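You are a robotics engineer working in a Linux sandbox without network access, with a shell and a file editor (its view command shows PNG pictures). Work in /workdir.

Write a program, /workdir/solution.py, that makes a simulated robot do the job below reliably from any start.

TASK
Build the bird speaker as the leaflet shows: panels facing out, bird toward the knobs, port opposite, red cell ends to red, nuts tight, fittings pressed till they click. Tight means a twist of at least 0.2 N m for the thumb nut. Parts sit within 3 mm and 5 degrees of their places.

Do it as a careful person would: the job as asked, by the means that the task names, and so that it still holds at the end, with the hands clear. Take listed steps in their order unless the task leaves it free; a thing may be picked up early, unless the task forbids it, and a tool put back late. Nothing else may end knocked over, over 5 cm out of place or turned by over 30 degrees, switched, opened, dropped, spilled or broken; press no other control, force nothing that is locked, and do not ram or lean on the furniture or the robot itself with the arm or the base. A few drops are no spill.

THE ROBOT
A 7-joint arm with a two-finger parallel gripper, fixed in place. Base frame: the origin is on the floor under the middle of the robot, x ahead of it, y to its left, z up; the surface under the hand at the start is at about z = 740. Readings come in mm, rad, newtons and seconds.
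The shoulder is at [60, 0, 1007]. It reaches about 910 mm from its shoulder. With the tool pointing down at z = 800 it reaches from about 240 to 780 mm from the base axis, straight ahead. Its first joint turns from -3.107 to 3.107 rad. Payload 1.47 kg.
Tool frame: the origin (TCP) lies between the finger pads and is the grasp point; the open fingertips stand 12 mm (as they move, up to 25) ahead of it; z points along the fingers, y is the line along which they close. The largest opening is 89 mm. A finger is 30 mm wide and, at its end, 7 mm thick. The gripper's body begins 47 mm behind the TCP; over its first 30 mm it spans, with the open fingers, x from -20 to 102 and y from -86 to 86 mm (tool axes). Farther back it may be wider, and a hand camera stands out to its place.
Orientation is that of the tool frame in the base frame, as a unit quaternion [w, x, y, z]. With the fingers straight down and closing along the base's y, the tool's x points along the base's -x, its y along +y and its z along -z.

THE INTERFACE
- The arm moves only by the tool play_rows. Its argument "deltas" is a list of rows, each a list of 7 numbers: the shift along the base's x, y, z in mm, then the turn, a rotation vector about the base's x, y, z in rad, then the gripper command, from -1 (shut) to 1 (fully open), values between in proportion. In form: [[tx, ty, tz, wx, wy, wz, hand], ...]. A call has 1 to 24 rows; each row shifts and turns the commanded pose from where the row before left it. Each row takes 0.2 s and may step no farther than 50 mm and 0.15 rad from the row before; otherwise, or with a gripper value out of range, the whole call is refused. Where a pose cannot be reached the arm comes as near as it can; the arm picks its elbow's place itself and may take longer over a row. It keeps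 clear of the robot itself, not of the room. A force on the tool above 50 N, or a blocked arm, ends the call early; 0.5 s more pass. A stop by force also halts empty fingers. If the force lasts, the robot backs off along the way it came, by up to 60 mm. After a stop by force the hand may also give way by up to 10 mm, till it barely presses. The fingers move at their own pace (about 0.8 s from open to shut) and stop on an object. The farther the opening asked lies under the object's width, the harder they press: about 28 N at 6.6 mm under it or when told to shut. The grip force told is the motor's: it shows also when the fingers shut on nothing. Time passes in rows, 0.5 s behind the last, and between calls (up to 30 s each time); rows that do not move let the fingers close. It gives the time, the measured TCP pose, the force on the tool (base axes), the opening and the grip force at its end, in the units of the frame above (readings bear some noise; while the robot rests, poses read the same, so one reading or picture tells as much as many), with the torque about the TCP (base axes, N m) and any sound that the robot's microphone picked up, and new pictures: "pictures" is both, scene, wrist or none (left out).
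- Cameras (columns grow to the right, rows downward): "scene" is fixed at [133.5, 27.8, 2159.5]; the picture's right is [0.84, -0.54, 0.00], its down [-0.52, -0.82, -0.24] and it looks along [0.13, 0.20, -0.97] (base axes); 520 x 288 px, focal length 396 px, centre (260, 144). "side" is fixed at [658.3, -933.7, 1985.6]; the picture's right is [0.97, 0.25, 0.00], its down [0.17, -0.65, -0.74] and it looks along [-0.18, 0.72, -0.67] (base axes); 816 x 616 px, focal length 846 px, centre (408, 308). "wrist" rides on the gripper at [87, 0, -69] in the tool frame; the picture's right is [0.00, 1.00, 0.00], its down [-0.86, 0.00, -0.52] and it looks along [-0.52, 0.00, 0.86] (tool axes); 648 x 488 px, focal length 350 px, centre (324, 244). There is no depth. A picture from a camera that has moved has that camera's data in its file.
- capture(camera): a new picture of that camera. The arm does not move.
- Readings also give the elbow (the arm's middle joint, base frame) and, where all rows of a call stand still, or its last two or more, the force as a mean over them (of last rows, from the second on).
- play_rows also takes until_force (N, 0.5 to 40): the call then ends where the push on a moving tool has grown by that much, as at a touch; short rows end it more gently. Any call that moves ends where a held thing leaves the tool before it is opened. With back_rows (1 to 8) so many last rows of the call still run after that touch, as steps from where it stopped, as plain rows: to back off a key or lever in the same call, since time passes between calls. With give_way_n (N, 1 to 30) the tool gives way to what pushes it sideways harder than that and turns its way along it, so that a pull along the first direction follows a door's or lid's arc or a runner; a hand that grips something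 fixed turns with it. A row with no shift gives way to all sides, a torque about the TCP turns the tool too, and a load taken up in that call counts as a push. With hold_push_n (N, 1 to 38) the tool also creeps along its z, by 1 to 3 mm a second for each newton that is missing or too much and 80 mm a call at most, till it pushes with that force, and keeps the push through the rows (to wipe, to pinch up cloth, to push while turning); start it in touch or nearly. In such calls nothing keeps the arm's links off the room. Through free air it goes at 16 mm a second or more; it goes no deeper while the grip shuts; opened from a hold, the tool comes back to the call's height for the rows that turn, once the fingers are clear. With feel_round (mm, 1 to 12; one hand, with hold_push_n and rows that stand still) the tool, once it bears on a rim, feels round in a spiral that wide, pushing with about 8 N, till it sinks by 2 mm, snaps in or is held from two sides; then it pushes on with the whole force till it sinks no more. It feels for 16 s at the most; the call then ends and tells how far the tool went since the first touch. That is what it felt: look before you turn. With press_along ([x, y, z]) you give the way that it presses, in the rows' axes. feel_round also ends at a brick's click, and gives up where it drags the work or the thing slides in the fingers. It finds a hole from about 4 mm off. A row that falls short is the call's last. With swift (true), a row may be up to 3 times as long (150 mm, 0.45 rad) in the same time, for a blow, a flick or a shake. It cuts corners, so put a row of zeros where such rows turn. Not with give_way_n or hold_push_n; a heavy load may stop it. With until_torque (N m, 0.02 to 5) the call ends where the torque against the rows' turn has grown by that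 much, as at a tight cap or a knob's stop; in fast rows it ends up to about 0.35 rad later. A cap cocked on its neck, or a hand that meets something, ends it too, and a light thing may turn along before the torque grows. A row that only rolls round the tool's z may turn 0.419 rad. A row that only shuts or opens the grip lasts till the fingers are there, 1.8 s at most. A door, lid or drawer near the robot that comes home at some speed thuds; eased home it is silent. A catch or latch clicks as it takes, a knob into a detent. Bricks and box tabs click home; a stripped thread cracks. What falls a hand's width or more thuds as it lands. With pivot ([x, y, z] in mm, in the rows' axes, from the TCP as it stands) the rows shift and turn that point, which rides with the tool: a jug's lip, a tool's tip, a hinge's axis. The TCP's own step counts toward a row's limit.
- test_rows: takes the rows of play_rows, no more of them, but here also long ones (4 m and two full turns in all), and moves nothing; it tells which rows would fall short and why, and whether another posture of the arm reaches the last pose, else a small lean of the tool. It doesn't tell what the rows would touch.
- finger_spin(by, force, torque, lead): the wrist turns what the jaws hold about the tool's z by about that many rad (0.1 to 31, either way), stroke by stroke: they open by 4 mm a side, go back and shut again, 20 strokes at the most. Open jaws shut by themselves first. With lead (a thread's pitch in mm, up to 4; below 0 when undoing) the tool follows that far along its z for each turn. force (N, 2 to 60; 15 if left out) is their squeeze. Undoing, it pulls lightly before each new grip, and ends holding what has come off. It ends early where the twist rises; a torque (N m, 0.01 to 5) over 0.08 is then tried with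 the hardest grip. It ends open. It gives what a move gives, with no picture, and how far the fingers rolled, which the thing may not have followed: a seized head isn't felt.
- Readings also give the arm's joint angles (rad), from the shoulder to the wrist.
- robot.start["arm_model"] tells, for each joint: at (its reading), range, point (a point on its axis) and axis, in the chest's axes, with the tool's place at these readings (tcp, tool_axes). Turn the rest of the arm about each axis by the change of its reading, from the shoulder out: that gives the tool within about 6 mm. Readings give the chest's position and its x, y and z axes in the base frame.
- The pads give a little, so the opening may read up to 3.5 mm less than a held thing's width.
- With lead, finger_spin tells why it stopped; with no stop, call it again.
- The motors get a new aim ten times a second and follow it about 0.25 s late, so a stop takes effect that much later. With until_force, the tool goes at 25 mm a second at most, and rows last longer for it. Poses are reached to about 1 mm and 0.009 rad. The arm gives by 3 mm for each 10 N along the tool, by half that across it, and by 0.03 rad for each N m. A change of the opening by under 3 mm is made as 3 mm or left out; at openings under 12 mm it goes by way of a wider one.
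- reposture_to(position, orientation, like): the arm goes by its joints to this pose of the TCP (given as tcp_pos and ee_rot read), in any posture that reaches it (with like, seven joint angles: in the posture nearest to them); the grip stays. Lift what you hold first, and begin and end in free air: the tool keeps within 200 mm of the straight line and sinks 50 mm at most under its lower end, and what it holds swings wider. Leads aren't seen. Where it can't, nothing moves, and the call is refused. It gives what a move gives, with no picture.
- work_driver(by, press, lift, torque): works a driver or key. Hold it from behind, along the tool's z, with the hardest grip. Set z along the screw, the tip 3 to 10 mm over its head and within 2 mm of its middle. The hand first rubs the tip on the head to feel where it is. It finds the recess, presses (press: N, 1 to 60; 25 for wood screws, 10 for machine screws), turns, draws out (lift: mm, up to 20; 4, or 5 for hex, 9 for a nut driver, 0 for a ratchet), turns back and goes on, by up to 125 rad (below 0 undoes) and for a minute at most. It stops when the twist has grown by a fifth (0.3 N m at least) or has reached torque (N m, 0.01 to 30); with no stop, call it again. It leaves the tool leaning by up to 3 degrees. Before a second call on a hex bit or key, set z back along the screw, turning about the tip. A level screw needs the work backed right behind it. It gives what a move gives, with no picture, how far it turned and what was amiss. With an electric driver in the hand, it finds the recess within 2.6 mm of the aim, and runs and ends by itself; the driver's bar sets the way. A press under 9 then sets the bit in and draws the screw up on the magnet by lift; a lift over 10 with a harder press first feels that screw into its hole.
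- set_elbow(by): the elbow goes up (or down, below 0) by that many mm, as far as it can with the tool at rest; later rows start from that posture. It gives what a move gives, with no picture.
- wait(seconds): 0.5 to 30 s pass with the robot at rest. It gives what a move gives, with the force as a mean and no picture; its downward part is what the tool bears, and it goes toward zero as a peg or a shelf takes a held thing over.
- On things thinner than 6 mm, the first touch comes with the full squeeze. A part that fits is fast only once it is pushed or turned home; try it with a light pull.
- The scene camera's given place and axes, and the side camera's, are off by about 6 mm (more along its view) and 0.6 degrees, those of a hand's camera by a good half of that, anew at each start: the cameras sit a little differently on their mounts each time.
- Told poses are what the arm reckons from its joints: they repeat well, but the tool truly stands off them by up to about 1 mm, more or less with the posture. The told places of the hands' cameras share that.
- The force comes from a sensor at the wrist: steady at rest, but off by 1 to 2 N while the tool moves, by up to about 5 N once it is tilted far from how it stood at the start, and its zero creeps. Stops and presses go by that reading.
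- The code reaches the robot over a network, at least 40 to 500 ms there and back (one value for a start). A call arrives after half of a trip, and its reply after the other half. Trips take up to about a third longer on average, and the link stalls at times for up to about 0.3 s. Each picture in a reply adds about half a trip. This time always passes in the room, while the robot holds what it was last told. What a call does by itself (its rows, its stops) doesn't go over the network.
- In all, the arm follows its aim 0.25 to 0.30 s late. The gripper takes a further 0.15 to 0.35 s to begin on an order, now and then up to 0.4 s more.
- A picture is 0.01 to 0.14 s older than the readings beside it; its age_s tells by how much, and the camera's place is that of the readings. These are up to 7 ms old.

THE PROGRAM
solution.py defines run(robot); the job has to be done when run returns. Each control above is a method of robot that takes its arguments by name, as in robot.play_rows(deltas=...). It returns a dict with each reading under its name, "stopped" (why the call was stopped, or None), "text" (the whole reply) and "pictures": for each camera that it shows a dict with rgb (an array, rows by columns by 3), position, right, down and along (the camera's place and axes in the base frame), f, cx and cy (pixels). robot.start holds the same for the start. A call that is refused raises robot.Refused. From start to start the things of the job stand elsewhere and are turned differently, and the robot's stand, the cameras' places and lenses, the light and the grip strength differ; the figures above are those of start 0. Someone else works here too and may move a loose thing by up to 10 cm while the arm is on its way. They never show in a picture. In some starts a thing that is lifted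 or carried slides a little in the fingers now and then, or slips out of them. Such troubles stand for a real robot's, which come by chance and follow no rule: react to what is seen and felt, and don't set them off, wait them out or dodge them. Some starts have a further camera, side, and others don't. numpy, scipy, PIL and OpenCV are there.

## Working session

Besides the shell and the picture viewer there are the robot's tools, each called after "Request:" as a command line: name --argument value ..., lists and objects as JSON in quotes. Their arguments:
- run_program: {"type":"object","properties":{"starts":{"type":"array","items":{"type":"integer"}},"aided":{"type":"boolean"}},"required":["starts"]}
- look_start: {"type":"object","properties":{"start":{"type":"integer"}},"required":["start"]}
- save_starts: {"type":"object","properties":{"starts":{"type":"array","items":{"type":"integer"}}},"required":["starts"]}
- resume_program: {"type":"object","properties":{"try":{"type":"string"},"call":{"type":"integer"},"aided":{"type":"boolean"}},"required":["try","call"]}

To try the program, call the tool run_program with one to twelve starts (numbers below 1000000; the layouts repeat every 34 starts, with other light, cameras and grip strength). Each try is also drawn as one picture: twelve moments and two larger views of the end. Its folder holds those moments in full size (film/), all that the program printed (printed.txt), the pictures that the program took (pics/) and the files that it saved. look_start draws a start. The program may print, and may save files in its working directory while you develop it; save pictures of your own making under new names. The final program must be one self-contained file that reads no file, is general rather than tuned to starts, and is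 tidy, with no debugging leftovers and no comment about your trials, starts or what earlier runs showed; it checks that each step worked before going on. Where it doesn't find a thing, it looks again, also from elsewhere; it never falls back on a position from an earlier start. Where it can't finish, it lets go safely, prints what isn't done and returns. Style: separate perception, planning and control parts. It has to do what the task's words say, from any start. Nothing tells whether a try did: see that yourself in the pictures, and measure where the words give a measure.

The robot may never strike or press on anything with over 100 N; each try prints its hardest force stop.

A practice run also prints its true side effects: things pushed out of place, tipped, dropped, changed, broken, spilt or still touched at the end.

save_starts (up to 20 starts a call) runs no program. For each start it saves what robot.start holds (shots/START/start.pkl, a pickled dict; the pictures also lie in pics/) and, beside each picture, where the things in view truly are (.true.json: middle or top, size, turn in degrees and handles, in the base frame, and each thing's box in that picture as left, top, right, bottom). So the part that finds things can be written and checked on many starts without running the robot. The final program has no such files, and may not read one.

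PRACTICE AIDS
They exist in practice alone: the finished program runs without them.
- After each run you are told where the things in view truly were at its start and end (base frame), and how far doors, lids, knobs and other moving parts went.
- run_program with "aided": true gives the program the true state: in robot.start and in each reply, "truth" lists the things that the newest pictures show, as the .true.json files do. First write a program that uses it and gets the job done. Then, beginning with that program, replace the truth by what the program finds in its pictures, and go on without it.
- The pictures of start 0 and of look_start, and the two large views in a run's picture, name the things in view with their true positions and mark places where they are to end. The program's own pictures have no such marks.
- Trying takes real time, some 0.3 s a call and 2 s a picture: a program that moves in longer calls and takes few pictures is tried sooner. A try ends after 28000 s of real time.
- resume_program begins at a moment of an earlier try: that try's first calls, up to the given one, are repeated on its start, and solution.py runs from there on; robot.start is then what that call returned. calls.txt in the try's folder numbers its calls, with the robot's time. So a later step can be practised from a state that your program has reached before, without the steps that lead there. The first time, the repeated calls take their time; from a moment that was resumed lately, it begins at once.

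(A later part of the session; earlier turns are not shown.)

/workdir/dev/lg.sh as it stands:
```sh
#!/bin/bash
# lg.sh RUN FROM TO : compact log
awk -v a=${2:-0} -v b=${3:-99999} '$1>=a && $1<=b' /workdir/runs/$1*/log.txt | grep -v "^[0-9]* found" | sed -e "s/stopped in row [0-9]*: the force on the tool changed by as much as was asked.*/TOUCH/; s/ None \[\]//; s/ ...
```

```bash
cd /workdir; cat src/i_job.py
```

```text
# =============================================================================
# Control: the job
# =============================================================================

NUT_TWIST = 0.3     # N m; tight is 0.2
FIRM_PUSH = 43.0    # N
SEATED = 3.5        # mm; a part that seems higher over its seat is not down
TRIES = 12          # at a step
AIMS = 2            # at the seat, before the part is put down and taken anew


@dataclass
class Target:
    host: Thing         # the plinth or a tray
    seat: np.ndarray
    mouth: float
    catch: float = 0.0

    @property
    def frame(self):
        return self.host.frame @ self.seat


class Builder(Lookout):
    """Takes the parts one by one and puts them in their places."""

    def __init__(self, robot):
        super().__init__(robot)
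        self.spoilt = []    # grips that met an obstacle in this step
        self.fast_at = 0    # the count of clicks when the part was taken
        self.tight = False

    @property
    def fast(self):
        return self.tight or self.arm.clicks > self.fast_at

    def spot(self, part, tool, opening):
        """Looks at a part from just above the tool's pose. Tells whether it lies as was thought."""
        arm, before = self.arm, part.frame
        arm.set_hand(opening)
        self.travel(climb(tool, part.top + 25 - lowest(tool, []))[-1], look=True)
        if not self.scene.refit(part, [arm.view], fit_close if part.kind is PANEL else fit_standing):
            raise Setback(f"the {part.kind.name} is not where it was seen", before[:3, 3])
        return distance(part.frame, before) < 6 and angle_between(part.frame, before) < 0.15

    def grasp(self, part, grip):
        """Comes down round a part and shuts the fingers. Gives the part's pose in the hand."""
        arm = self.arm
        tool = grip.taking(part.frame)
        arm.settle(climb(tool, part.top + 3 - lowest(tool, []))[-1], within=0.8)
        arm.zero()
        if arm.feel([tool], 6, stride=3):
            arm.settle(tool, within=0.7)
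        elif arm.tool[2, 3] > tool[2, 3] + 2.5:
            self.spoilt.append(grip)
            raise Setback(f"something is in the way of the {part.kind.name}", part.frame[:3, 3])
        arm.open_to(0)
        return self.check_grip(part, grip, tool)

    def grasp_relief(self, part, grip):
        """Sets the fingertips on a panel's face and draws them along it, up to the relief."""
        arm = self.arm
        tool = grip.taking(part.frame)
        arm.move([tool @ pose(-20 * Z)])
        arm.settle(tool @ pose(-6 * Z), within=0.8)
        arm.zero()
        arm.feel([tool @ pose(10 * Z)], 3, stride=1)
        arm.play([arm.aim] * 2)
        tips = arm.tool @ pose((finger_length(arm.opening) - 0.3 * norm(arm.force)) * Z)
        for opening, asked in ((grip.width + 4, grip.width + 4), (grip.width, grip.width - 3)):
            arm.set_hand(asked)
            arm.play([tips @ pose(-finger_length(opening) * Z)] * 3)
        return self.check_grip(part, grip, arm.tool)

    def check_grip(self, part, grip, tool):
        """Gives the part's pose in the hand, if the fingers have shut on it."""
        arm = self.arm
        error = twist_of(inverse(tool) @ arm.tool)
        note("grip", arm.opening, arm.reply["grip_force"], arm.force, error)
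        if not grip.holds(arm.opening, 1.3):
            self.spoilt += [grip] if part.fallen else []
            arm.open_to(grip.coming)
            if part.kind in PARTS:
                self.scene.lose(part)
            raise Setback(f"the fingers missed the {part.kind.name}", part.frame[:3, 3])
        return pose((-error[0], 0, -error[2]), (0, -error[4], 0)) @ inverse(grip.tool)

    def lift(self, part, grip, held):
        arm = self.arm
        self.hold = Hold(part, grip, held)
        self.scene.loose.remove(part)
        arm.feel([shifted(arm.aim, 15 * Z)], 25)
        self.fast_at = arm.clicks
        self.check_hold()

    def fetch(self, part, goals, grips):
        """Takes a part so that it can be brought to one of the goals; gives that goal."""
        scene = self.scene
        if part.kind is PANEL and not part.fallen:
            self.face_panel(part)
        for _ in range(3):
            plan = plan_transfer(part.kind, part.frame, goals, scene.obstacles(without=part), scene.bench, grips)
            if plan is None:
                raise Setback(f"no grip takes the {part.kind.name} to its place", part.frame[:3, 3])
            note("plan", plan.cost, plan.grip.cost, plan.grip.tip, np.arccos(-plan.grip.tool[2, 2]))
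            if self.spot(part, plan.grip.taking(part.frame), plan.grip.coming):
                break
        self.lift(part, plan.grip, (self.grasp_relief if plan.grip.light else self.grasp)(part, plan.grip))
        return plan.goal

    def prise_up(self, part, prise):
        """Pinches an edge of a flat part that lies, and swings it up."""
        arm = self.arm
        self.spoilt.append(prise)
        tool, opening = prise.arrival(part.frame)
        if not self.spot(part, tool @ pose(-25 * Z), opening):
            raise Setback(f"the {part.kind.name} has moved", part.middle)
        tool, _ = prise.arrival(part.frame)
        arm.move([tool @ pose(-25 * Z)])
        arm.settle(tool @ pose(-14 * Z), within=0.6)
        arm.zero()
        arm.feel([tool @ pose(4 * prise.steep * Z)], 4, stride=1.2)
        arm.play([arm.aim] * 2)
        note("landed", twist_of(inverse(tool) @ arm.tool), arm.force)
        if prise.steep:
            arm.draw_along(prise.lean(part.frame), 13)
        arm.open_to(0)
        note("pinched", arm.opening, arm.reply["grip_force"], arm.force)
        if arm.opening > 0.75 * prise.thickness:
            arm.play(arm.rows_through([tool for tool, _ in prise.swing(part.frame) if tool[2, 3] > arm.tool[2, 3] + 3], 6))
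        note("swung", arm.opening, arm.reply["grip_force"], arm.force, arm.hitch)
        self.lift(part, prise.grip, self.check_grip(part, prise.grip, arm.tool))
        self.spoilt.remove(prise)

    def holds(self):
        return self.hold.grip.holds(self.arm.opening, 3)

    def check_hold(self):
        if not self.holds():
            raise Setback(f"the {self.hold.part.kind.name} has left the fingers")

    def measure(self, others=()):
        """Measures in the newest picture where the part lies in the hand. Tells whether it shows there."""
        hold = self.hold
        self.check_hold()
        fit = fit_held(self.arm.view, hold.part.kind, hold.held, hold.grip, others)
        note("held", fit.support, twist_of(fit.frame @ hold.grip.tool))
        shows = fit.support > (0.2 if distance(fit.frame, hold.held) < 1 else 0.35)
        if shows:
            hold.held = fit.frame
        return shows

    def sight(self, target):
        """Measures in the newest picture where the part lies in the hand, and where its host is."""
        arm, hold = self.arm, self.hold
        measured = self.measure()
        load = [(hold.part.shape, arm.tool @ hold.held)]
        found = self.scene.follow(target.host, [arm.view], load)
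        show("sight", [arm.view], [*load, (target.host.shape, target.host.frame)], False)
        if not measured:
            raise Setback(f"the {hold.part.kind.name} lies oddly in the hand")
        if not found:
            raise Setback(f"the {target.host.kind.name} is not where it was seen", host=target.host)
        slide = hold.held @ hold.grip.tool
        if norm(slide[:3, 3]) > 3 or norm(turn_of(slide)) > 0.05:
            if plan_goal(self.scene, hold.part.kind, hold.grip, hold.held, [target.frame]) is None:
                raise Setback(f"the {hold.part.kind.name} has slid too far in the fingers")

    def over(self, target, height):
        """The tool's pose with the part at that height above its seat."""
        return shifted(target.frame, height * Z) @ inverse(self.hold.held)

    def height_over(self, target):
        return (self.arm.tool @ self.hold.held)[2, 3] - target.frame[2, 3]

    def aim_at(self, target):
        """Brings the part just over the mouth of its seat. The last stretch is felt, as the part may have sagged."""
        arm = self.arm
        tool = self.over(target, target.mouth + 4)
        self.travel([tool, *self.way_up(tool)][-1], look=True)
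        self.sight(target)
        for _ in range(3):
            self.travel(climb(self.over(target, target.mouth + 4), 10)[-1], look=True)
            self.sight(target)
            arm.zero()
            if arm.feel([self.over(target, target.mouth + 2)], 4, stride=3):
                arm.settle(self.over(target, target.mouth + 1.5), self.hold.held[:3, 3])
                state(self, "aimed", target)
                return
            state(self, "early", target)
        raise Setback(f"something is in the {self.hold.part.kind.name}'s way")

    def sink(self, target):
        """Goes down till the part bears on something; slowly at first and at last."""
        arm, height = self.arm, self.height_over(target)
        levels = [level for count, level in enumerate(np.arange(height - 1.5, -3.1, -1.5)) if count < 4 or level < 12 or count % 3 == 0]
        arm.play([shifted(arm.aim, (level - height) * Z) for level in levels], until_force=5.0)
        state(self, "down", target)
        self.check_hold()
        return self.height_over(target)

    def insert(self, target):
        """Lowers the part into what guides it, and feels about where it catches on an edge."""
        arm, hold, kind = self.arm, self.hold, self.hold.part.kind
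        inside = max(target.catch, 1.5)
        for attempt in range(4):
            height = self.sink(target)
            if kind.snug or inside < height < target.mouth - 15:
                arm.press(kind.snug * (1 + attempt / 3) or 10, height)
                state(self, "press", target)
                arm.relax()
            if self.fast:
                return
            held = hold.held
            if kind is CARD or self.height_over(target) > inside:
                arm.look()
                self.measure(around(target.frame, self.scene.obstacles(), 200))
                show("stuck", [arm.view], [(kind.shape, arm.tool @ hold.held)])
                state(self, "measured", target)
            height = self.height_over(target)
            if height < (inside if attempt < 3 else max(inside, SEATED)):
                return
            if attempt == 3 or kind is PANEL and height > target.mouth - 15 > 0 and hold.tries < AIMS:
                break
            if height > target.mouth - 3 and norm((arm.tool @ (held - hold.held))[:2, 3]) > 1.2:
                arm.move(climb(arm.aim, 5))
                arm.settle(self.over(target, target.mouth + 1.5), hold.held[:3, 3])
            elif height > target.mouth - 3 and attempt == 1:
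                arm.feel_round(2.5)
            else:
                arm.rub(1.0 + 0.3 * attempt, 0.015 + 0.005 * attempt, hold.held[:3, 3])
            state(self, "round", target)
            arm.relax()
        raise Setback(f"the {kind.name} does not go in")

    def press_home(self, target):
        """Presses the part onto its seat, till it clicks or the fingers begin to slide on it."""
        self.arm.press(30 if target.catch else 8, self.height_over(target) + 1.8)
        state(self, "press", target)
        self.arm.relax()

    def thumb_home(self, kind, frame, height):
        """Presses a fitting home with the fingertips, harder than a grip bears."""
        arm = self.arm
        press = plan_press(self.scene, kind, frame)
        if press is None:
            raise Setback(f"the fingertips cannot get at the {kind.name}")
        tool = frame @ press.tool
        arm.open_to(0)
        self.travel(shifted(tool, (height + 12) * Z))
        arm.settle(shifted(tool, (height + 4) * Z), within=0.6)
        arm.zero()
        arm.feel([shifted(tool, -2 * Z)], 5, stride=1.5)
        note("thumb touch", press.cost, twist_of(inverse(tool) @ arm.tool), arm.force)
        arm.press(FIRM_PUSH, 8)
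        note("thumb press", twist_of(inverse(tool) @ arm.tool), arm.force, arm.clicks)
        arm.relax()
        arm.move(climb(arm.aim, 40), stride=15)

    def screw_on(self, frame, left):
        """Spins a nut down what is left of its thread, till it does not yield to the full twist."""
        arm = self.arm
        for _ in range(8):
            rolled, stopped = arm.spin(31, force=15, torque=NUT_TWIST, lead=THREAD_PITCH)
            note("spin", rolled, stopped, carry(inverse(frame), arm.tool[:3, 3]), arm.opening, arm.reply["stopped"])
            if stopped and rolled < 0.3:
                self.tight = True
                return
            left = max(left - rolled * THREAD_PITCH / (2 * np.pi), 0)
            centre = carry(frame, NUT.grips[0].tool[:3, 3] + (left + 2.5) * Z)
            arm.settle(flat(*centre, yaw_of(arm.tool)) @ DOWNWARD, within=0.5)

    def tighten(self, frame, height):
        """Goes back to a nut that is on its rod, and screws it down."""
        arm = self.arm
        plan = plan_transfer(NUT, frame, [frame], self.scene.obstacles(), self.scene.bench, NUT.grips)
        if plan is None:
            raise Setback("the fingers cannot get at the nut")
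        tool = shifted(frame, (height + 2.5) * Z) @ plan.grip.tool
        arm.set_hand(plan.grip.coming)
        self.travel(shifted(tool, 15 * Z))
        if arm.feel([tool], 6, stride=3):
            self.screw_on(frame, height)
        arm.move(climb(arm.aim, 45), stride=15)

    def let_go(self):
        arm, hold = self.arm, self.hold
        arm.relax()
        arm.open_to(hold.grip.going + max(arm.opening - hold.grip.width, 0))
        self.hold = None
        if abs(arm.tool[2, 1]) > 0.5:   # one finger is under the part
            arm.move([arm.aim @ pose(-25 * Z)], stride=5)
        arm.move(climb(arm.aim, 45), stride=15, look=True)
        return hold.part

    def set_in_slot(self, seat):
        part, tray = self.hold.part, self.scene.trays[CASE_TRAY]
        target = Target(tray, inverse(tray.frame) @ seat, SLOT_DEPTH)
        self.hold.tries, self.hold.slotted = AIMS, self.hold.slotted + 1
        self.aim_at(target)
        self.insert(target)
        self.press_home(target)
        part.frame = self.arm.tool @ self.hold.held
        self.let_go()
        self.scene.loose.append(part)

    def lay_down(self, goal):
        """Lowers the part till it touches, lets go and looks how it has come to lie."""
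        arm, hold = self.arm, self.hold
        hold.tries = AIMS
        self.travel(shifted(goal, 30 * Z) @ inverse(hold.held), look=True)
        self.measure()
        tool = goal @ inverse(hold.held)
        arm.settle(shifted(tool, 12 * Z), within=0.8)
        arm.zero()
        arm.feel([shifted(tool, -9 * Z)], 3.5, stride=1.5)
        hold.part.frame = arm.tool @ hold.held
        note("laid", twist_of(inverse(goal) @ hold.part.frame), arm.force)
        self.scene.lose(self.let_go())
        self.inspect(hold.part.middle)

    def put_down(self):
        """Puts the part in the hand down, upright if the grip allows it."""
        scene, hold, kind = self.scene, self.hold, self.hold.part.kind
        for goals in berths(scene, kind, slots=hold.slotted < 2):
            goal = plan_goal(scene, kind, hold.grip, hold.held, goals)
            if goal is not None:
                return self.set_in_slot(goal) if kind is PANEL and tilt_of(goal) < UPRIGHT else self.lay_down(goal)
        return self.lay_down(resting_place(scene, kind, self.arm.tool @ hold.held))

    def take_fallen(self, part):
        """Takes up a fallen part. A flat one is best taken by its top edge, else from above or by any edge."""
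        scene = self.scene
        self.keep_limber()
        prise = plan_prise(scene, part, [0], self.spoilt, EASY_PLAN)
        righting = not prise and plan_righting(scene, part, self.spoilt)
        if righting:
            return self.fetch(part, *righting)
        prise = prise or plan_prise(scene, part, range(4), self.spoilt)
        if prise:
            return self.prise_up(part, prise)
        scene.lose(part)
        raise Setback(f"the fallen {part.kind.name} cannot be taken up", part.middle)

    def right_fallen(self, step):
        """Puts each fallen part down upright; it may have to be taken several times on the way.

        The card cannot stand: it waits for its step, and stays in the hand once its top edge is held."""
        for _ in range(6):
            parts = [part for part in self.scene.loose if part.fallen and (part.kind is not CARD or step.kind is CARD)]
            if not parts:
                return
            self.take_fallen(max(parts, key=lambda part: (part.kind is not CARD, part.top)))
            if self.hold.part.kind is CARD and self.hold.grip.makeshift:
                return
            self.put_down()

    def draw_plinth_closer(self):
        """Slides the plinth toward the robot, by the card's socket, where a nut would be out of reach."""
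        arm, scene, plinth = self.arm, self.scene, self.scene.plinth
        goal = plan_plinth_place(scene)
        if goal is None:
            return
        grip = min(PLINTH.grips, key=lambda grip: grip.cost + strain(plinth.frame @ grip.tool) + strain(goal @ grip.tool))
        arm.set_hand(grip.coming)
        self.travel(self.way_up(plinth.frame @ grip.tool)[-1], look=True)
        if not scene.follow(plinth, [arm.view]):
            raise Setback("the plinth is not where it was seen")
        self.grasp(plinth, grip)
        arm.feel([goal @ grip.tool], 20, stride=4)
        plinth.frame = flat(*(arm.tool @ inverse(grip.tool))[:2, 3], scene.bench, yaw_of(arm.tool @ inverse(grip.tool)))
        arm.open_to(grip.coming)
        arm.move(self.way_up(arm.aim), stride=15, look=True)
        if not scene.follow(plinth, [arm.view]):
            raise Setback("the plinth is not where it was put")

    def choose(self, step, goals):
        """The part for a step and the grips to take it by. A far panel is first parked in an emptied slot."""
        scene, kind = self.scene, step.kind
        if kind is PANEL:
            self.name_panels()
        parts = [part for part in scene.all_of(kind) if part.face == step.face and not part.fallen]
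        if not parts:
            raise Setback(f"the {step.name} is not to be seen")
        grips = [grip for grip in kind.grips if grip not in self.spoilt] or kind.grips
        if kind is PANEL:
            part = plan_pick(scene, parts, goals, straight(grips), EASY_PLAN)
            if part:
                return part, straight(grips)
            parking = plan_parking(scene, parts, goals)
            if parking:
                self.set_in_slot(self.fetch(*parking, PANEL.grips))
                return parking[0], straight(grips)
        return plan_pick(scene, parts, goals, grips) or parts[0], grips

    def take(self, step):
        """Gets the step's part into the hand, unless it is there and lies well. Gives the pose to which it is to be brought."""
        scene, hold = self.scene, self.hold
        goals = twins(step.kind, scene.plinth.frame @ step.seat)
        if hold and (hold.tries >= AIMS or plan_goal(scene, step.kind, hold.grip, hold.held, goals) is None):
            self.put_down()
        if not self.hold:
            self.keep_limber()
            self.seek(step.kind)
            self.right_fallen(step)
        if not self.hold:
            part, grips = self.choose(step, goals)
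            return self.fetch(part, goals, grips)
        goal = plan_goal(scene, step.kind, self.hold.grip, self.hold.held, goals)
        if goal is None:
            raise Setback(f"the {step.name} cannot be brought to its place as it is held")
        return goal

    def bring(self, step):
        """Takes a part to its seat, makes it fast as far as the grip allows, and lets go."""
        arm, scene = self.arm, self.scene
        goal = self.take(step)
        self.hold.tries += 1
        target = Target(scene.plinth, inverse(scene.plinth.frame) @ goal, step.mouth, step.catch)
        self.aim_at(target)
        self.insert(target)
        if step.kind is NUT:
            arm.relax()
            self.hold = None
            self.screw_on(target.frame, THREAD)
            arm.move(climb(arm.aim, 45), stride=15, look=True)
        else:
            if not self.fast:
                self.press_home(target)
            self.let_go()

    def find_on_seat(self, step, views=None):
        """The pose of the step's part if it lies on its seat or just over it, else None."""
        scene = self.scene
        place = scene.plinth.frame @ step.seat
        views = views or self.look_round(place[:3, 3], height=min(place[2, 3] - scene.bench, 60))
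        if not scene.follow(scene.plinth, views, [(step.kind.shape, place)]):
            return None
        return scene.fit_on_seat(views, step)

    def fit(self, step):
        """One try at a step. An earlier try may have left the part in the hand, or on its seat."""
        scene, kind = self.scene, step.kind
        limit = step.catch + SEATED
        scene.loose = [part for part in scene.loose if distance(part.frame, scene.plinth.frame @ step.seat) > limit]
        frame = self.find_on_seat(step) if not self.hold and scene.missing(kind) > 0 else None
        if frame is None:
            self.bring(step)
            frame = self.find_on_seat(step, [self.arm.view])
            if frame is None or frame[2, 3] > scene.bench + step.seat[2, 3] + limit:
                frame = self.find_on_seat(step)
        place = scene.plinth.frame @ step.seat
        if frame is None:
            raise Setback(f"the {step.name} is not in its place", place[:3, 3])
        height = max(frame[2, 3] - place[2, 3], 0.0)
        if height > limit:
            scene.loose.append(Thing(kind, frame, step.face))
            raise Setback(f"the {step.name} has not gone down to its seat")
        if step.catch and not self.fast:
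            if kind is NUT:
                self.tighten(place, height)
            else:
                self.thumb_home(kind, place, height)
            if not self.fast:
                raise Setback(f"the {step.name} is not fast")
            if self.find_on_seat(step, [self.arm.look()]) is None and self.find_on_seat(step) is None:
                raise Setback(f"the {step.name} has left its place", place[:3, 3])

    def free_hand(self):
        """Gets the hand into free air. It lets go of a part that is stuck."""
        arm = self.arm
        arm.relax()
        if self.hold and not arm.feel(self.way_up(arm.aim), 7) and self.holds():
            note("jammed", arm.force)
            self.let_go()
        try:
            arm.move(self.way_up(arm.aim), stride=10)
        except Setback:
            if norm(arm.force) < 10:
                arm.straighten_elbow()
            arm.move(self.way_up(arm.aim), stride=10)

    def recover(self, setback):
        """Gets the hand clear, and brings what is known of the bench up to date."""
        arm, scene, place = self.arm, self.scene, setback.place
        if self.hold and not self.holds():
            self.hold.part.frame = arm.tool @ self.hold.held
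            scene.lose(self.hold.part)
            place, self.hold = arm.tool[:3, 3], None
        self.free_hand()
        self.keep_limber()
        if not scene.plinth or not scene.loose:
            return
        if not self.hold:
            arm.set_hand(FULL_OPENING)
        if place is None and setback.host in scene.trays.values():
            scene.follow(setback.host, self.look_round(setback.host.frame[:3, 3], 10), lost=True)
        elif place is None:
            if not scene.follow(scene.plinth, self.look_round(carry(scene.plinth.frame, (0, -20, 0)), 60)):
                self.find_plinth()
        elif not self.hold:
            self.inspect(place)

    def persist(self, action, *details):
        """Tries an action till it works. Tells whether it did."""
        self.spoilt, self.fast_at, self.tight, setback = [], self.arm.clicks, False, None
        for _ in range(TRIES):
            try:
                if setback:
                    self.recover(setback)
                action(*details)
                return True
            except Setback as error:
                setback = error
            except (self.arm.robot.Refused, ArithmeticError, LookupError, ValueError) as error:
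                note(traceback.format_exc())
                setback = Setback(f"a call or a reckoning failed ({error})")
            note("SETBACK", setback, setback.place)
            print(f"Setback: {setback}.")
        return False

    def wind_up(self):
        """Puts down what is still in the hand, and takes the hand clear of the work."""
        if self.hold:
            self.put_down()
        self.free_hand()

    def run(self):
        scene = self.scene
        if scene.plinth or self.persist(self.survey):
            self.persist(self.draw_plinth_closer)
            checkpoint(self, scene.to_do[0])
            while scene.to_do and self.persist(self.fit, scene.to_do[0]):
                scene.build(scene.to_do[0])
                if scene.to_do: checkpoint(self, scene.to_do[0])
        self.persist(self.wind_up)
        print(f"Not done: {', '.join(step.name for step in scene.to_do)}." if scene.to_do else "The bird speaker is built.")


def run(robot):
    Builder(robot).run()
```

```bash
cd /workdir; grep -n "SETBACK\|STEP" runs/049_start76/log.txt | tail -20 | cut -c1-200; echo; grep -n "SETBACK\|STEP" runs/049_start68/log.txt | tail -24 | cut -c1-200
```

```text
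349:596 SETBACK the knob is not where it was seen [626.12 103.76 746.39]
368:636 SETBACK something is in the way of the knob [557.32 148.84 761.44]
373:645 SETBACK something is in the way of the knob [557.49 149.01 761.85]
378:652 SETBACK something is in the way of the knob [557.63 148.94 761.42]
383:661 SETBACK something is in the way of the knob [557.4  149.24 761.87]
388:668 SETBACK something is in the way of the knob [557.94 149.24 762.56]
393:675 SETBACK something is in the way of the knob [557.36 148.91 761.85]
408:721 SETBACK the arm does not get to its place None
413:735 SETBACK something is in the way of the knob [657.69 163.67 756.25]
438:794 SETBACK something is in the way of the knob [579.11  92.4  760.94]
463:848 SETBACK something is in the way of the knob [556.24 149.62 761.57]
468:855 SETBACK something is in the way of the knob [556.54 149.56 762.04]

136:196 SETBACK the arm was stopped: stopped in row 6: the held thing left the tool; the commanded pose is now the measured one None
195:294 SETBACK the arm was stopped: stopped in row 6: the held thing left the tool; the commanded pose is now the measured one None
315:488 SETBACK the arm was stopped: stopped in row 9: the held thing left the tool; the commanded pose is now the measured one None
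324:498 SETBACK the fallen loudspeaker cannot be taken up [721.95  77.44 743.68]
333:508 SETBACK the fallen loudspeaker cannot be taken up [722.07  77.52 743.97]
342:518 SETBACK the fallen loudspeaker cannot be taken up [722.11  77.45 743.74]
351:530 SETBACK the fallen loudspeaker cannot be taken up [721.85  77.53 743.94]
360:540 SETBACK the fallen loudspeaker cannot be taken up [721.89  77.44 743.79]
369:550 SETBACK the fallen loudspeaker cannot be taken up [722.03  77.44 743.83]
378:560 SETBACK the fallen loudspeaker cannot be taken up [722.1   77.49 743.81]
387:570 SETBACK the fallen loudspeaker cannot be taken up [722.05  77.51 743.79]
396:580 SETBACK the fallen loudspeaker cannot be taken up [722.07  77.38 744.11]
416:619 SETBACK something is in the way of the loudspeaker [ 97.93 553.6  781.2 ]
421:630 SETBACK something is in the way of the loudspeaker [ 96.99 553.75 781.08]
```

```bash
cd /workdir; cat src/f_plan.py src/h_look.py
```

```text
# =============================================================================
# Planning: what the arm can reach, where it can pass and how it takes a part
# =============================================================================

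SHOULDER = np.array([60.0, 0.0, 1007.0])
UPPER_ARM, FOREARM, WRIST_OFFSET = 297.7, 351.2, 76.0
EASY_STRETCH, FULL_STRETCH, FULL_ROLL, FULL_TILT = 615.0, 641.0, 2.93, 1.22
HEADROOM = 162.0    # above this height over the bench the way is free
EASY_PLAN = 8.0     # a plan that costs more comes close to an obstacle or to the end of the reach
BRUSH = 1.5         # the hand's shape is drawn so much too large


def wrist_of(tool):
    """The wrist's distance from the shoulder, and the last joint's angle."""
    axis = tool[:3, 2]
    flange = tool[:3, 3] - WRIST * axis - SHOULDER
    ahead = unit(flange * (1, 1, 0))
    span = norm(flange - WRIST_OFFSET * ahead)
    bend = np.arccos(min((span ** 2 + FOREARM ** 2 - UPPER_ARM ** 2) / (2 * span * FOREARM), 1))
    slope = np.arcsin(flange[2] / span) - bend - 0.22
    forearm = np.cos(slope) * ahead + np.sin(slope) * Z
    outward = unit(forearm - axis * (forearm @ axis))
    plumb = wrap(np.arctan2(ahead[1], ahead[0]) - np.arctan2(tool[1, 0] + tool[0, 1], tool[0, 0] - tool[1, 1]))
    roll = plumb + wrap(np.arctan2(-outward @ tool[:3, 1], outward @ tool[:3, 0]) - plumb)
    return norm(flange - WRIST_OFFSET * outward), roll


def strain(tool):
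    """How awkward a pose is for the arm; infinite where it is out of reach."""
    tilt = np.pi - tilt_of(tool)
    if tilt > FULL_TILT:
        return np.inf
    stretch, roll = wrist_of(tool)
    cramped = norm(carry(tool, -WRIST * Z)[:2] - SHOULDER[:2]) < 240
    if cramped or stretch > FULL_STRETCH or abs(roll) > FULL_ROLL:
        return np.inf
    return 0.08 * roll ** 2 + 5 * max(0.0, abs(roll) - 2.5) + max(0.0, stretch - 605) / 15 + 4 * max(0.0, tilt - 0.8)


def bearing(frame):
    return np.arctan2(*(frame[1::-1, 3] - SHOULDER[1::-1]))


def heading_and_lean(tool, roll):
    """Splits a tool's turn into one about the vertical, counted as the last joint does, and a lean."""
    normal = np.cross(-Z, tool[:3, 2])
    lean = unit(normal) * np.arctan2(norm(normal), -tool[2, 2])
    straight = bearing(tool) - roll
    return straight + wrap(yaw_of(pose(turn=-lean) @ tool) - straight), lean


def glide(start, goal, roll, stride):
    """Poses along a straight line that turn the way round which the last joint allows."""
    heading, lean = heading_and_lean(start, roll)
    last_heading, last_lean = heading_and_lean(goal, roll if angle_between(start, goal) < 0.2 else wrist_of(goal)[1])
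    turn = np.hypot(last_heading - heading, norm(last_lean - lean))
    count = int(np.ceil(max(distance(start, goal) / stride, turn / 0.12, 1)))
    return [pose(start[:3, 3] + k * (goal - start)[:3, 3], lean + k * (last_lean - lean))
            @ flat(0, 0, 0, heading + k * (last_heading - heading)) @ DOWNWARD
            for k in np.arange(1, count + 1) / count]


def drawn_in(tool, stretch):
    """The pose, shifted toward the base till the arm is stretched no farther than this."""
    inward = np.r_[unit(SHOULDER[:2] - tool[:2, 3]), 0]
    while wrist_of(tool)[0] > stretch and norm(SHOULDER[:2] - tool[:2, 3]) > 200:
        tool = shifted(tool, inward)
    return tool


def climb(tool, rise):
    """Poses that go straight up, and in toward the base where the arm's reach ends."""
    poses, count = [], int(np.ceil(max(rise, 0) / 20))
    for _ in range(count):
        tool = drawn_in(shifted(tool, rise / count * Z), FULL_STRETCH + 2)
        poses.append(tool)
    return poses


def lowest(tool, load):
    """The height of the lowest point of the hand and of what it holds."""
    points = [carry(tool, hand_shape(round(FULL_OPENING / 2)).skin)]
    points += [carry(tool @ held, shape.skin) for shape, held in load]
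    return np.vstack(points)[:, 2].min()


def visit_cost(tool, grip, opening, part, obstacles, bench):
    """What it costs to come down to a pose, to open or shut there, and to leave with or without the part."""
    hand, held = hand_shape(round(opening)), inverse(grip.tool)
    if carry(tool, hand_shape(round(grip.width)).skin)[:, 2].min() < bench + 1:
        return np.inf
    obstacles = [(shape, frame) for shape, frame in obstacles if distance(frame, tool) < 480]
    gap = gap_between(hand, tool, obstacles)
    for above in climb(tool, bench + HEADROOM - lowest(tool, [(part, held)])):
        if gap < -BRUSH:
            break
        gap = gap_between(hand, above, obstacles, gap)
        if norm(above[:2, 3] - tool[:2, 3]) > 0.5:
            free = above[2, 3] > tool[2, 3] + 25
            gap = min(gap, gap_between(part, above @ held, obstacles) - 2 * BRUSH) if free else -np.inf
    return np.inf if gap < -BRUSH else 3 * (1 - gap / 12) ** 2 + 4 * max(0.0, 1 - gap)


def twins(kind, frame):
    """The poses in which a part looks as it does in this one."""
    return [frame @ flat(0, 0, 0, yaw) for yaw in spaced(kind.symmetry or 24)]


@dataclass
class Transfer:
    grip: Grip
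    goal: np.ndarray
    cost: float


def plan_transfer(kind, frame, goals, obstacles, bench, grips):
    """The cheapest grip that takes the part from its pose to one of the goals, or None."""
    strains, visits = {}, {}

    def cached(table, tool, work, *details):
        key = tuple(np.round(tool[:3].ravel() + 1e-4, 2))
        if key not in table:
            table[key] = work(tool, *details)
        return table[key]

    options = []
    for grip in grips:
        overlean = max(norm(grip.tipped(frame)[:2, 2]) - SLOT_LEAN + 0.02, 0.0) if grip.tip else 0.0
        taking = grip.cost + 80 * overlean + strain(grip.taking(frame)) if overlean < 0.13 else np.inf
        if np.isfinite(taking):
            options += [Transfer(grip, goal, taking + cached(strains, goal @ grip.tool, strain)) for goal in goals]
    best = Transfer(None, None, np.inf)
    for option in sorted(options, key=lambda option: option.cost):
        grip = option.grip
        for tool, opening in ((grip.taking(frame), grip.coming), (option.goal @ grip.tool, grip.going)):
            if option.cost < best.cost:
                option.cost += cached(visits, tool, visit_cost, grip, opening, kind.shape, obstacles, bench)
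        if option.cost < best.cost:
            best = option
    return best if best.grip else None


def straight(grips):
    """The grips that bear a push."""
    return [grip for grip in grips if norm(grip.tool[:2, 3]) < 5 and grip.tool[2, 2] < -0.95]


def plan_pick(scene, parts, goals, grips, limit=np.inf):
    """Of several like parts, the one that is easiest to take to one of the goals; None if none costs under the limit."""
    plans = [(plan_transfer(part.kind, part.frame, goals, scene.obstacles(without=part), scene.bench, grips), part) for part in parts]
    return min(((plan.cost, part) for plan, part in plans if plan and plan.cost < limit),
               key=lambda entry: entry[0], default=(None, None))[1]


def plan_goal(scene, kind, grip, held, goals):
    """The goal to which a part is best brought as it lies in the hand, or None."""
    grip = replace(grip, tool=inverse(held))
    costs = [strain(goal @ grip.tool) for goal in goals]
    costs = [cost + visit_cost(goal @ grip.tool, grip, grip.going, kind.shape, scene.obstacles(), scene.bench)
             if np.isfinite(cost) else cost for cost, goal in zip(costs, goals)]
    return goals[np.argmin(costs)] if np.isfinite(min(costs, default=np.inf)) else None


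def plan_press(scene, kind, frame):
    """How the fingertips best press on a part in its place."""
    plan = plan_transfer(kind, frame, [frame], scene.obstacles(), scene.bench, kind.presses)
    return plan and plan.grip


def plan_parking(scene, panels, goals):
    """A panel, and the seats in a free slot from which a straight grip can take it on; or None."""
    for slot in sorted(scene.free_slots(), key=lambda slot: distance(slot, pose(SHOULDER))):
        seats = [seat for seat in either_way(slot) if plan_pick(scene, [Thing(PANEL, seat)], goals, straight(PANEL.grips), EASY_PLAN)]
        panel = plan_pick(scene, panels, seats, PANEL.grips)
        if panel:
            return panel, seats
    return None


def open_places(scene, count=8):
    """The roomiest places within easy reach, in the trays and on the strip of bench between them."""
    first, second = (carry(tray.frame, np.outer(np.linspace(-100, 100, 9), Y)) for tray in scene.trays.values())
    points = np.vstack([first + share * (second - first) for share in np.linspace(-0.15, 1.15, 40)])
    taken = cKDTree(np.vstack([carry(frame, shape.skin)[:, :2] for shape, frame in scene.obstacles()]))
    worth = np.minimum(taken.query(points[:, :2])[0], 45) - 0.1 * np.abs(norm(points[:, :2] - SHOULDER[:2]) - 520)
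    places = []
    for point in points[np.argsort(-worth)]:
        if len(places) < count and scene.floor_at(point) < scene.bench + DECK and all(norm(point - other) > 45 for other in places):
            places.append(point)
    return places


def berths(scene, kind, slots=True):
    """Sets of poses in which a part can be put down; the best set first."""
    if kind is PANEL:
        if slots:
            yield [seat for slot in scene.free_slots() for seat in either_way(slot)]
        others = [(thing.shape, thing.frame) for thing in scene.loose]
        for slope, angles in ((0.17, [0.0]), (0.6, spaced(4))):
            poses = [spun(scene.trays[CASE_TRAY].frame @ perch @ pose(turn=(slope - np.pi / 2) * X), angle) for perch in PERCHES for angle in angles]
            yield [frame for frame in poses if gap_between(kind.shape, frame, others) > 4]
    spots = [flat(*place[:2], scene.floor_at(place), bearing(pose(place)) + yaw) for place in open_places(scene) for yaw in spaced(8)]
    if kind is CARD:    # it cannot stand, so it has to lie where its top edge can be taken
        spots = [spot for spot in spots if plan_prise(scene, Thing(kind, spot @ kind.lying(kind.fall.releases[0], 0)), [0], [], EASY_PLAN)]
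    for turn in kind.fall.releases:
        poses = [spot @ kind.lying(turn, 1.0 if kind is POST else 6.0) for spot in spots]
        yield [frame for frame in poses if gap_between(kind.shape, frame, around(frame, scene.obstacles(), 400)) > 4]


def resting_place(scene, kind, frame):
    """Where a part can be put down just as it is turned."""
    place = open_places(scene)[0]
    return flat(*place[:2], 0) @ kind.lying(pose(turn=turn_of(frame)), scene.floor_at(place) + 6)


def plan_righting(scene, part, spoilt):
    """The best set of berths to which a fallen part can be taken, and the grips for it; or None."""
    kind, others = part.kind, scene.obstacles(without=part)
    grips = [grip for grip in (RELIEF_GRIPS.get(part.face, []) if kind is PANEL else kind.fall.grips) if grip not in spoilt]
    for goals in berths(scene, kind):
        if plan_transfer(kind, part.frame, goals, others, scene.bench, grips):
            return goals, grips
    return None


def prise_cost(scene, prise, part, others):
    """What it costs to come to a lying part's edge and to swing it up."""
    frame = part.frame
    tool, opening = prise.arrival(frame)
    tips = carry(tool, finger_shape(round(opening)).skin)
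    low = tips[np.argmin(tips[:, 2])]
    gap = gap_between(hand_shape(round(opening)), tool, others, min(2 * (low[2] - scene.floor_at(low)), 12))
    if gap < 0:
        return np.inf
    start = tool @ pose(-25 * Z)
    swing = prise.swing(frame)
    way = [(above, opening) for above in (tool @ pose(-12 * Z), start, *climb(start, scene.bench + HEADROOM - lowest(start, [])))]
    way += prise.lean(frame)[::3] + swing + [(above, 8) for above in climb(swing[-1][0], 100)]
    for tool, opening in way:
        gap = gap_between(hand_shape(round(opening)), tool, others, gap)
        if gap < -BRUSH:
            return np.inf
    swept = gap_between(part.shape, swing[-1][0] @ pose(-15 * Z) @ inverse(prise.grip.tool), others)
    return strain(swing[-1][0]) + 3 * (1 - gap / 12) ** 2 + 4 * max(0.0, 1 - gap) + max(0.0, -swept)


def plan_prise(scene, part, quarters, spoilt, limit=np.inf):
    """The cheapest way to take a lying part by one of these edges; None if none costs under the limit."""
    others, failures = around(part.frame, scene.obstacles(without=part), 520), [prise.quarter for prise in spoilt if isinstance(prise, Prise)]
    options = [(prise.cost + 4 * failures.count(prise.quarter) + strain(prise.arrival(part.frame)[0]), prise)
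               for prise in part.kind.fall.prises[int(part.frame[2, 1] < 0)] if prise.quarter in quarters and prise not in spoilt]
    best = None
    for cost, prise in sorted(options, key=lambda option: option[0]):
        if cost >= limit:
            break
        cost += prise_cost(scene, prise, part, others)
        if cost < limit:
            limit, best = cost, prise
    if part in scene.loose: note("prise", limit, best and (best.quarter, best.bite, best.reach, best.rock))
    return best


def plan_plinth_place(scene):
    """A place close by at which the arm reaches all the nuts and panels with ease; None if the plinth stands so."""
    tools = [step.seat @ flat(0, 0, step.mouth) @ step.kind.grips[0].tool for step in scene.to_do if step.kind in (NUT, PANEL)]
    start = scene.plinth.frame

    def overreach(frame):
        return max(max(wrist_of(frame @ tool)[0] for tool in tools) - EASY_STRETCH, 0.0)

    if not tools or overreach(start) < 8:
        return None
    options = []
    for way, slant, yaw in itertools.product((20, 30, 40), both_ways(0.4), both_ways(0.12, 0.24, 0.36)):
        toward = bearing(start) + np.pi + slant
        frame = turned(shifted(start, (way * np.cos(toward), way * np.sin(toward), 0)), yaw)
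        options.append((overreach(frame) + 0.1 * way + 15 * abs(yaw) + abs(slant), frame))
    others = scene.obstacles(without=scene.plinth)
    room = min(gap_between(scene.plinth.shape, start, others), 8)
    return next((frame for _, frame in sorted(options, key=lambda option: option[0])
                 if gap_between(scene.plinth.shape, frame, others) >= room), None)


def viewpoint(scene, target, eye, present, load, heading, headroom):
    """A pose that puts the camera at the eye, or as near as the arm can, with the target well in view."""
    inward, hand = np.r_[unit(SHOULDER[:2] - eye[:2]), 0], hand_shape(round(FULL_OPENING))
    headings = spaced(24) if heading is None else heading + np.array(both_ways(0.2, 0.4))
    for retreat in np.arange(0, 400, 20):
        place, options = eye + retreat * inward, []
        for yaw, pitch in itertools.product(headings, np.arange(-0.3, 0.95, 0.15)):
            tool = flat(0, 0, 0, yaw) @ DOWNWARD @ pose(turn=pitch * Y)
            tool[:3, 3] = place - carry(tool, CAMERA[:3, 3])
            right, down, along = carry(inverse(tool @ CAMERA), target)
            aside = np.hypot(right / along, down / along + 0.12)
            if along > 0 and aside < 0.3:
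                cost = strain(tool) + 4 * aside + abs(pitch) + 0.3 * angle_between(tool, present)
                options.append((cost, tool))
        for cost, tool in sorted(options, key=lambda option: option[0]):
            height = lowest(tool, load) - scene.bench
            if np.isfinite(cost) and height > headroom and all(
                    gap_between(hand, above, scene.obstacles(), 25) >= 25 for above in [tool, *climb(tool, HEADROOM - height)]):
                return tool
        eye = eye + (5 if headroom == HEADROOM else 15) * Z
    return None


# =============================================================================
# Control: looking about
# =============================================================================


@dataclass
class Hold:
    part: Thing
    grip: Grip
    held: np.ndarray    # the part's pose in the tool's frame
    tries: int = 0      # how often it has been aimed at its seat
    slotted: int = 0    # and at a slot in its tray


class Lookout:
    """Carries the hand over the bench, and takes the pictures from which the scene is known."""

    def __init__(self, robot):
        self.arm = Arm(robot)
        self.scene = Scene()
        self.hold = None

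    @property
    def load(self):
        return [(self.hold.part.shape, self.hold.held)] if self.hold else []

    def way_up(self, tool):
        return climb(tool, self.scene.bench + HEADROOM - lowest(tool, self.load))

    def travel(self, goal, look=False):
        """Goes up into free air, across, and down to the goal."""
        arm = self.arm
        if norm((goal - arm.aim)[:2, 3]) < 10 and angle_between(goal, arm.aim) < 0.1:
            arm.move([goal], look=look)
        else:
            arm.move([*self.way_up(arm.aim), *self.way_up(goal)[::-1], goal], look=look)

    def look_at(self, target, eye, heading=None, headroom=HEADROOM):
        if not self.hold and abs(self.arm.swivel) > 1.6:
            self.limber_up()
        tool = viewpoint(self.scene, target, eye, self.arm.tool, self.load, heading, headroom)
        if tool is None:
            raise Setback("no view of the place can be had")
        self.travel(tool, look=True)
        self.arm.view.carried = self.load
        return self.arm.view

    def overlook(self, direction, radius, height):
        spoke = np.array([np.cos(direction), np.sin(direction), 0])
        foot = SHOULDER * (1, 1, 0) + self.scene.bench * Z
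        return self.look_at(foot + radius * spoke, foot + (radius - 70) * spoke + height * Z, heading=direction)

    def look_round(self, place, height, twist=0.0, far=300.0, headroom=HEADROOM):
        """Views from three sides of a place at this height over the bench."""
        target = np.r_[place[:2], self.scene.bench + height]
        toward = np.arctan2(*(SHOULDER - target)[1::-1]) + twist
        eyes = [target + far * np.array([0.433 * np.cos(toward + turn), 0.433 * np.sin(toward + turn), 1]) for turn in (-1.9, 0, 1.9)]
        return [self.look_at(target, eye, headroom=headroom) for eye in eyes]

    def sweep(self):
        """Views of the bench to both sides of the plinth."""
        frame = self.scene.plinth.frame
        radius = norm(frame[:2, 3] - SHOULDER[:2]) + 70
        return [self.overlook(bearing(frame) + side, radius, 400) for side in (-0.4, 0.4)]

    def find_plinth(self):
        """Looks from high up, in one direction after the other. Gives the view that shows the plinth."""
        scene = self.scene
        first = bearing(scene.plinth.frame if scene.plinth else self.arm.tool)
        for turn in (0, 0.4, -0.4, 0.9, -0.9, 1.5, -1.5):
            view = self.overlook(first + turn, 570, 520)
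            middle = SHOULDER + 570 * np.array([np.cos(first + turn), np.sin(first + turn), 0])
            shape = scene.plinth.shape if scene.plinth else PLINTH.shape
            for certainty, frame in find([view], replace(PLINTH, shape=shape), scene.rest(PLINTH), middle, 400):
                note("plinth found", certainty, frame[:3, 3])
                if certainty > 0.15:
                    scene.plinth = scene.plinth or Thing(PLINTH, frame)
                    scene.plinth.frame = frame
                    return view
        raise Setback("the plinth is not to be seen")

    def calibrate(self, wide):
        scene, views = self.scene, [wide]
        centre, middle = scene.plinth.frame[:3, 3], bearing(scene.plinth.frame)
        for turn, height, pitch in ((2.2, 200, 0), (0.8, 270, 0.35), (-0.8, 210, -0.2), (-2.2, 270, 0.2)):
            tool = flat(*centre[:2], scene.bench + height, middle + turn) @ DOWNWARD
            tool = tool @ pose((0, 0, height - 40), pitch * Y) @ pose((0, 0, 40 - height))
            self.travel(drawn_in(tool, EASY_STRETCH + 10), look=True)
            views.append(self.arm.view)
        support = scene.calibrate(views)
        note("calibration", support, twist_of(self.arm.mount), scene.bench)
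        if support < 0.4:
            self.arm.mount[:] = np.eye(4)
            raise Setback("the views of the plinth disagree")
        scene.read_holders(views[1:])

    def limber_up(self):
        """Takes the hand high up, where the arm can set its elbow upright, and does so."""
        arm, height = self.arm, self.scene.bench + 360
        try:
            arm.move([*climb(arm.aim, height - arm.aim[2, 3]), flat(340, 290, height, 0.8) @ DOWNWARD])
        except Setback:     # the arm may be in its own way
            if norm(arm.force) > 10 or self.way_up(shifted(arm.tool, 5 * Z)):
                raise
        arm.straighten_elbow()

    def keep_limber(self):
        if abs(self.arm.swivel) > 1.0:
            self.limber_up()

    def survey(self):
        scene = self.scene
        self.limber_up()
        views = [self.find_plinth()]
        self.calibrate(views[0])
        views += self.sweep()
        centre = scene.plinth.frame[:3, 3]
        for _, frame in find(views, LEAFLET, scene.rest(LEAFLET), centre, 400):
            scene.leaflet = Thing(LEAFLET, frame)
        for tray, kinds, height in ((FITTINGS_TRAY, FITTINGS, 20), (CASE_TRAY, CASE, 60)):
            scene.locate(views, [kind for kind in kinds if kind is not CARD], centre, 520)
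            if not scene.all_of(*kinds):
                raise Setback(f"the {tray.name} is not to be seen")
            places = np.array([thing.frame[:2, 3] for thing in scene.all_of(*kinds)])
            middle = np.mean(np.percentile(places, (15, 85), axis=0), axis=0)
            close = self.look_round(middle, height)
            scene.locate(close, kinds, middle, 280)
            if not (scene.all_of(kinds[0]) and scene.locate_tray(close, tray, scene.all_of(*kinds))):
                raise Setback(f"the {tray.name} is not to be made out")
        for kind in PARTS:
            self.seek(kind)
        show("survey", views, scene.obstacles(), False)

    def inspect(self, place, twist=0.0):
        """Brings what is known of a place up to date. What turns up there is looked at more closely."""
        scene, views = self.scene, self.look_round(place, 35, twist)
        for part in scene.review(views, place, 160):
            if part.fallen or abs(part.frame[2, 3] - scene.rest(part.kind)[2, 3]) > 1.5 or part.kind.fall.mark:
                close = self.look_round(part.middle, part.middle[2] - scene.bench, twist + 0.6, 135 + part.kind.radius, 35)
                scene.lose(part)
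                scene.retrieve(close + views[1:2], part.kind, part.middle, 15 + part.kind.radius / 2)

    def seek(self, kind):
        """Looks for the parts of a kind that are not accounted for: over the whole bench, then closely where they may be."""
        scene, frame = self.scene, self.scene.plinth.frame
        for twist in (0.5, -0.5):
            if scene.missing(kind) > 0:
                note("lacking", kind.name)
                views = [self.overlook(bearing(frame) + side + 0.2 * twist, radius, 380)
                         for side, radius in ((-0.7, 560), (-0.3, 720), (0, 450), (0.3, 720), (0.7, 560))]
                for place in scene.hints(views, kind):
                    if scene.missing(kind) > 0:
                        self.inspect(place, twist)

    def face_panel(self, panel, side=0):
        """Looks at the near or the far side of a panel, where its lean shows."""
        turn = sorted(spaced(2), key=lambda turn: turned(panel.frame, turn)[:2, 1] @ (SHOULDER - panel.frame[:3, 3])[:2])[side]
        front = turned(upright(panel.frame), turn)
        view = self.look_at(carry(front, (0, 0, 55)), carry(front, (0, -170, 260)))
        if not panel.face:
            panel.frame = panel.frame @ flat(0, 0, 0, turn)
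        if not self.scene.refit(panel, [view], fit_leaning):
            raise Setback("a panel is not where it was seen", front[:3, 3])
        return view

    def name_panels(self):
        """Reads each panel's relief, from the side that faces the robot first."""
        for panel in (panel for panel in self.scene.all_of(PANEL) if not panel.face and not panel.fallen):
            readings = []
            for side in (0, 1):
                view = self.face_panel(panel, side)
                readings.append((*read_panel(view, panel.frame), panel.frame, carving(view, panel.frame)))
                if readings[-1][0] > PLAIN_BACK:
                    break
            _, panel.face, panel.frame, panel.carving = max(readings, key=lambda reading: reading[0])
```

```bash
cd /workdir; W=190 dev/lg.sh 049_start76 590 740; ls runs/049_start76 | head -50 | tr '\n' ' '
```

```text
594 plinth 0.72 [0.2 -0.3 -0.1 | 0 0 -0]
594 seated 0.37 0.88 [0.1 0.0 0.1 | -1 -1 0]
594 ===== 19 knob t 1856.80
594 plan 1.69 0.48 0.00 0.16
596 spot 0.05 0.00 [0.5 1.1 0.0 | -0 0 0]
596 SETBACK the knob is not where it was seen [626.12 103.76 746.39]
600 spot 0.06 0.00 [2.6 -0.7 -0.0 | 0 -0 0]
600 search knob 1.08 [650.3 167.8 753.4] 179.79
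600 search knob 1.08 [650.3 167.8 753.4] 179.82
606 search knob 1.01 [650.8 167.7 753.4] 179.23
606 search knob 1.01 [650.8 167.7 753.4] 179.24
606 prise 8.00 None
606 plan 0.55 0.00 0.00 3.01
607 spot 0.63 0.84 [1.1 0.3 1.1 | 2 -4 -0]
618 grip 23.50 28.10 [ 0.5 -1.4 9.8] [2.5 0.3 -2.6 | 2 7 2]
620 held 0.63 [-0.9 0.1 2.5 | -0 -7 0]
622 laid [-0.8 0.4 5.6 | -2 -1 -5] [-0.3 0.3 1. ]
627 search knob 1.04 [558.1 148.7 753.6] 179.91
627 search knob 1.04 [558.1 148.7 753.6] 179.92
633 search knob 1.01 [558.5 148.8 753.3] 179.66
633 search knob 1.00 [558.5 148.8 753.3] 179.67
633 prise 8.00 None
633 plan 1.95 0.40 0.00 2.62
634 spot 0.73 0.90 [1.2 0.2 0.2 | 1 -2 0]
636 SETBACK something is in the way of the knob [557.32 148.84 761.44]
642 spot 0.75 0.97 [-0.8 0.2 -0.5 | -1 -1 0]
642 prise 8.00 None
642 plan 2.13 0.40 0.00 2.49
643 spot 0.73 0.91 [0.6 -0.1 0.1 | -4 14 0]
645 SETBACK something is in the way of the knob [557.49 149.01 761.85]
649 spot 0.74 0.97 [-0.6 0.1 -1.1 | 10 -9 0]
649 prise 8.00 None
649 plan 1.46 0.00 0.00 2.62
650 spot 0.73 0.91 [0.5 -0.2 1.5 | -4 11 0]
652 SETBACK something is in the way of the knob [557.63 148.94 761.42]
656 spot 0.76 0.97 [-0.4 0.2 -1.3 | 15 -9 0]
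658 prise 8.00 None
658 plan 2.46 1.00 0.00 2.62
659 spot 0.76 0.88 [0.6 0.2 0.9 | -12 7 0]
661 SETBACK something is in the way of the knob [557.4 149.24 761.87]
665 spot 0.74 0.97 [-0.3 -0.2 -1.2 | 2 -9 -0]
665 prise 8.00 None
665 plan 2.39 0.80 0.00 2.49
666 spot 0.71 0.91 [-0.2 0.1 0.5 | -5 16 -0]
668 SETBACK something is in the way of the knob [557.94 149.24 762.56]
672 spot 0.76 0.97 [0.0 -0.0 0.1 | 11 -2 0]
672 prise 8.00 None
672 plan 2.91 1.40 0.00 2.62
673 spot 0.75 0.91 [0.6 -0.2 0.6 | -9 -4 -0]
675 SETBACK something is in the way of the knob [557.36 148.91 761.85]
681 spot 0.76 0.97 [-0.5 -0.0 -0.5 | 7 -1 -0]
681 prise 8.00 None
681 plan 3.46 2.00 0.00 2.62
682 spot 0.76 0.89 [0.5 0.0 0.7 | -5 2 0]
693 grip 24.10 28.20 [ 3. -0.3 16.5] [-0.1 -0.4 -3.1 | 3 2 -2]
696 held 0.50 [0.6 -0.2 2.4 | 0 -5 -0]
698 laid [4.3 -0.1 -0.5 | -3 -4 0] [-0.1 -0.2 0.8]
703 search knob 1.03 [659.6 154.8 758.2] 84.90
703 search knob 1.02 [659.4 154.8 758.2] 85.62
709 search knob 0.85 [659.5 155.2 758.1] 85.87
709 search knob 0.84 [659.5 155.2 758. ] 85.74
709 prise 8.00 None
709 plan 0.63 0.00 0.00 0.65
711 spot 0.59 0.91 [0.5 0.1 -0.7 | 2 -5 0]
721 SETBACK the arm does not get to its place None
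730 plinth 0.64 [0.0 -0.0 -0.1 | -0 -0 0]
732 prise 8.00 None
732 plan 0.61 0.00 0.00 0.65
733 spot 0.57 0.91 [0.7 0.4 0.2 | 1 1 -0]
735 SETBACK something is in the way of the knob [657.69 163.67 756.25]
739 spot 0.69 0.97 [-1.1 -0.5 0.6 | -15 -2 -0]
739 prise 8.00 None
739 plan 0.92 0.40 0.00 0.79
740 spot 0.63 0.53 [0.1 0.3 -1.4 | 13 -6 0]
calls.txt film film.png log.txt o_0003_001_survey.jpg o_0008_002_survey.jpg o_0009_003_survey.jpg o_0019_004_spot.jpg o_0026_005_sight.jpg o_0027_006_sight.jpg o_0031_007_stuck.jpg o_0043_008_seated.jpg o_0045_009_spot.jpg o_0052_010_sight.jpg o_0053_011_sight.jpg o_0059_012_stuck.jpg o_0069_013_seated.jpg o_0071_014_spot.jpg o_0078_015_sight.jpg o_0079_016_sight.jpg o_0093_017_stuck.jpg o_0107_018_seated.jpg o_0108_019_spot.jpg o_0115_020_sight.jpg o_0116_021_sight.jpg o_0134_022_seated.jpg o_0135_023_spot.jpg o_0142_024_sight.jpg o_0143_025_sight.jpg o_0159_026_seated.jpg o_0160_027_spot.jpg o_0166_028_sight.jpg o_0167_029_sight.jpg o_0178_030_seated.jpg o_0180_031_spot.jpg o_0190_032_sight.jpg o_0191_033_sight.jpg o_0208_034_seated.jpg o_0210_035_spot.jpg o_0211_036_spot.jpg o_0212_037_spot.jpg o_0213_038_spot.jpg o_0214_039_spot.jpg o_0216_040_spot.jpg o_0224_041_sight.jpg o_0225_042_sight.jpg o_0244_043_seated.jpg o_0246_044_spot.jpg o_0247_045_spot.jpg o_0254_046_sight.jpg 
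```

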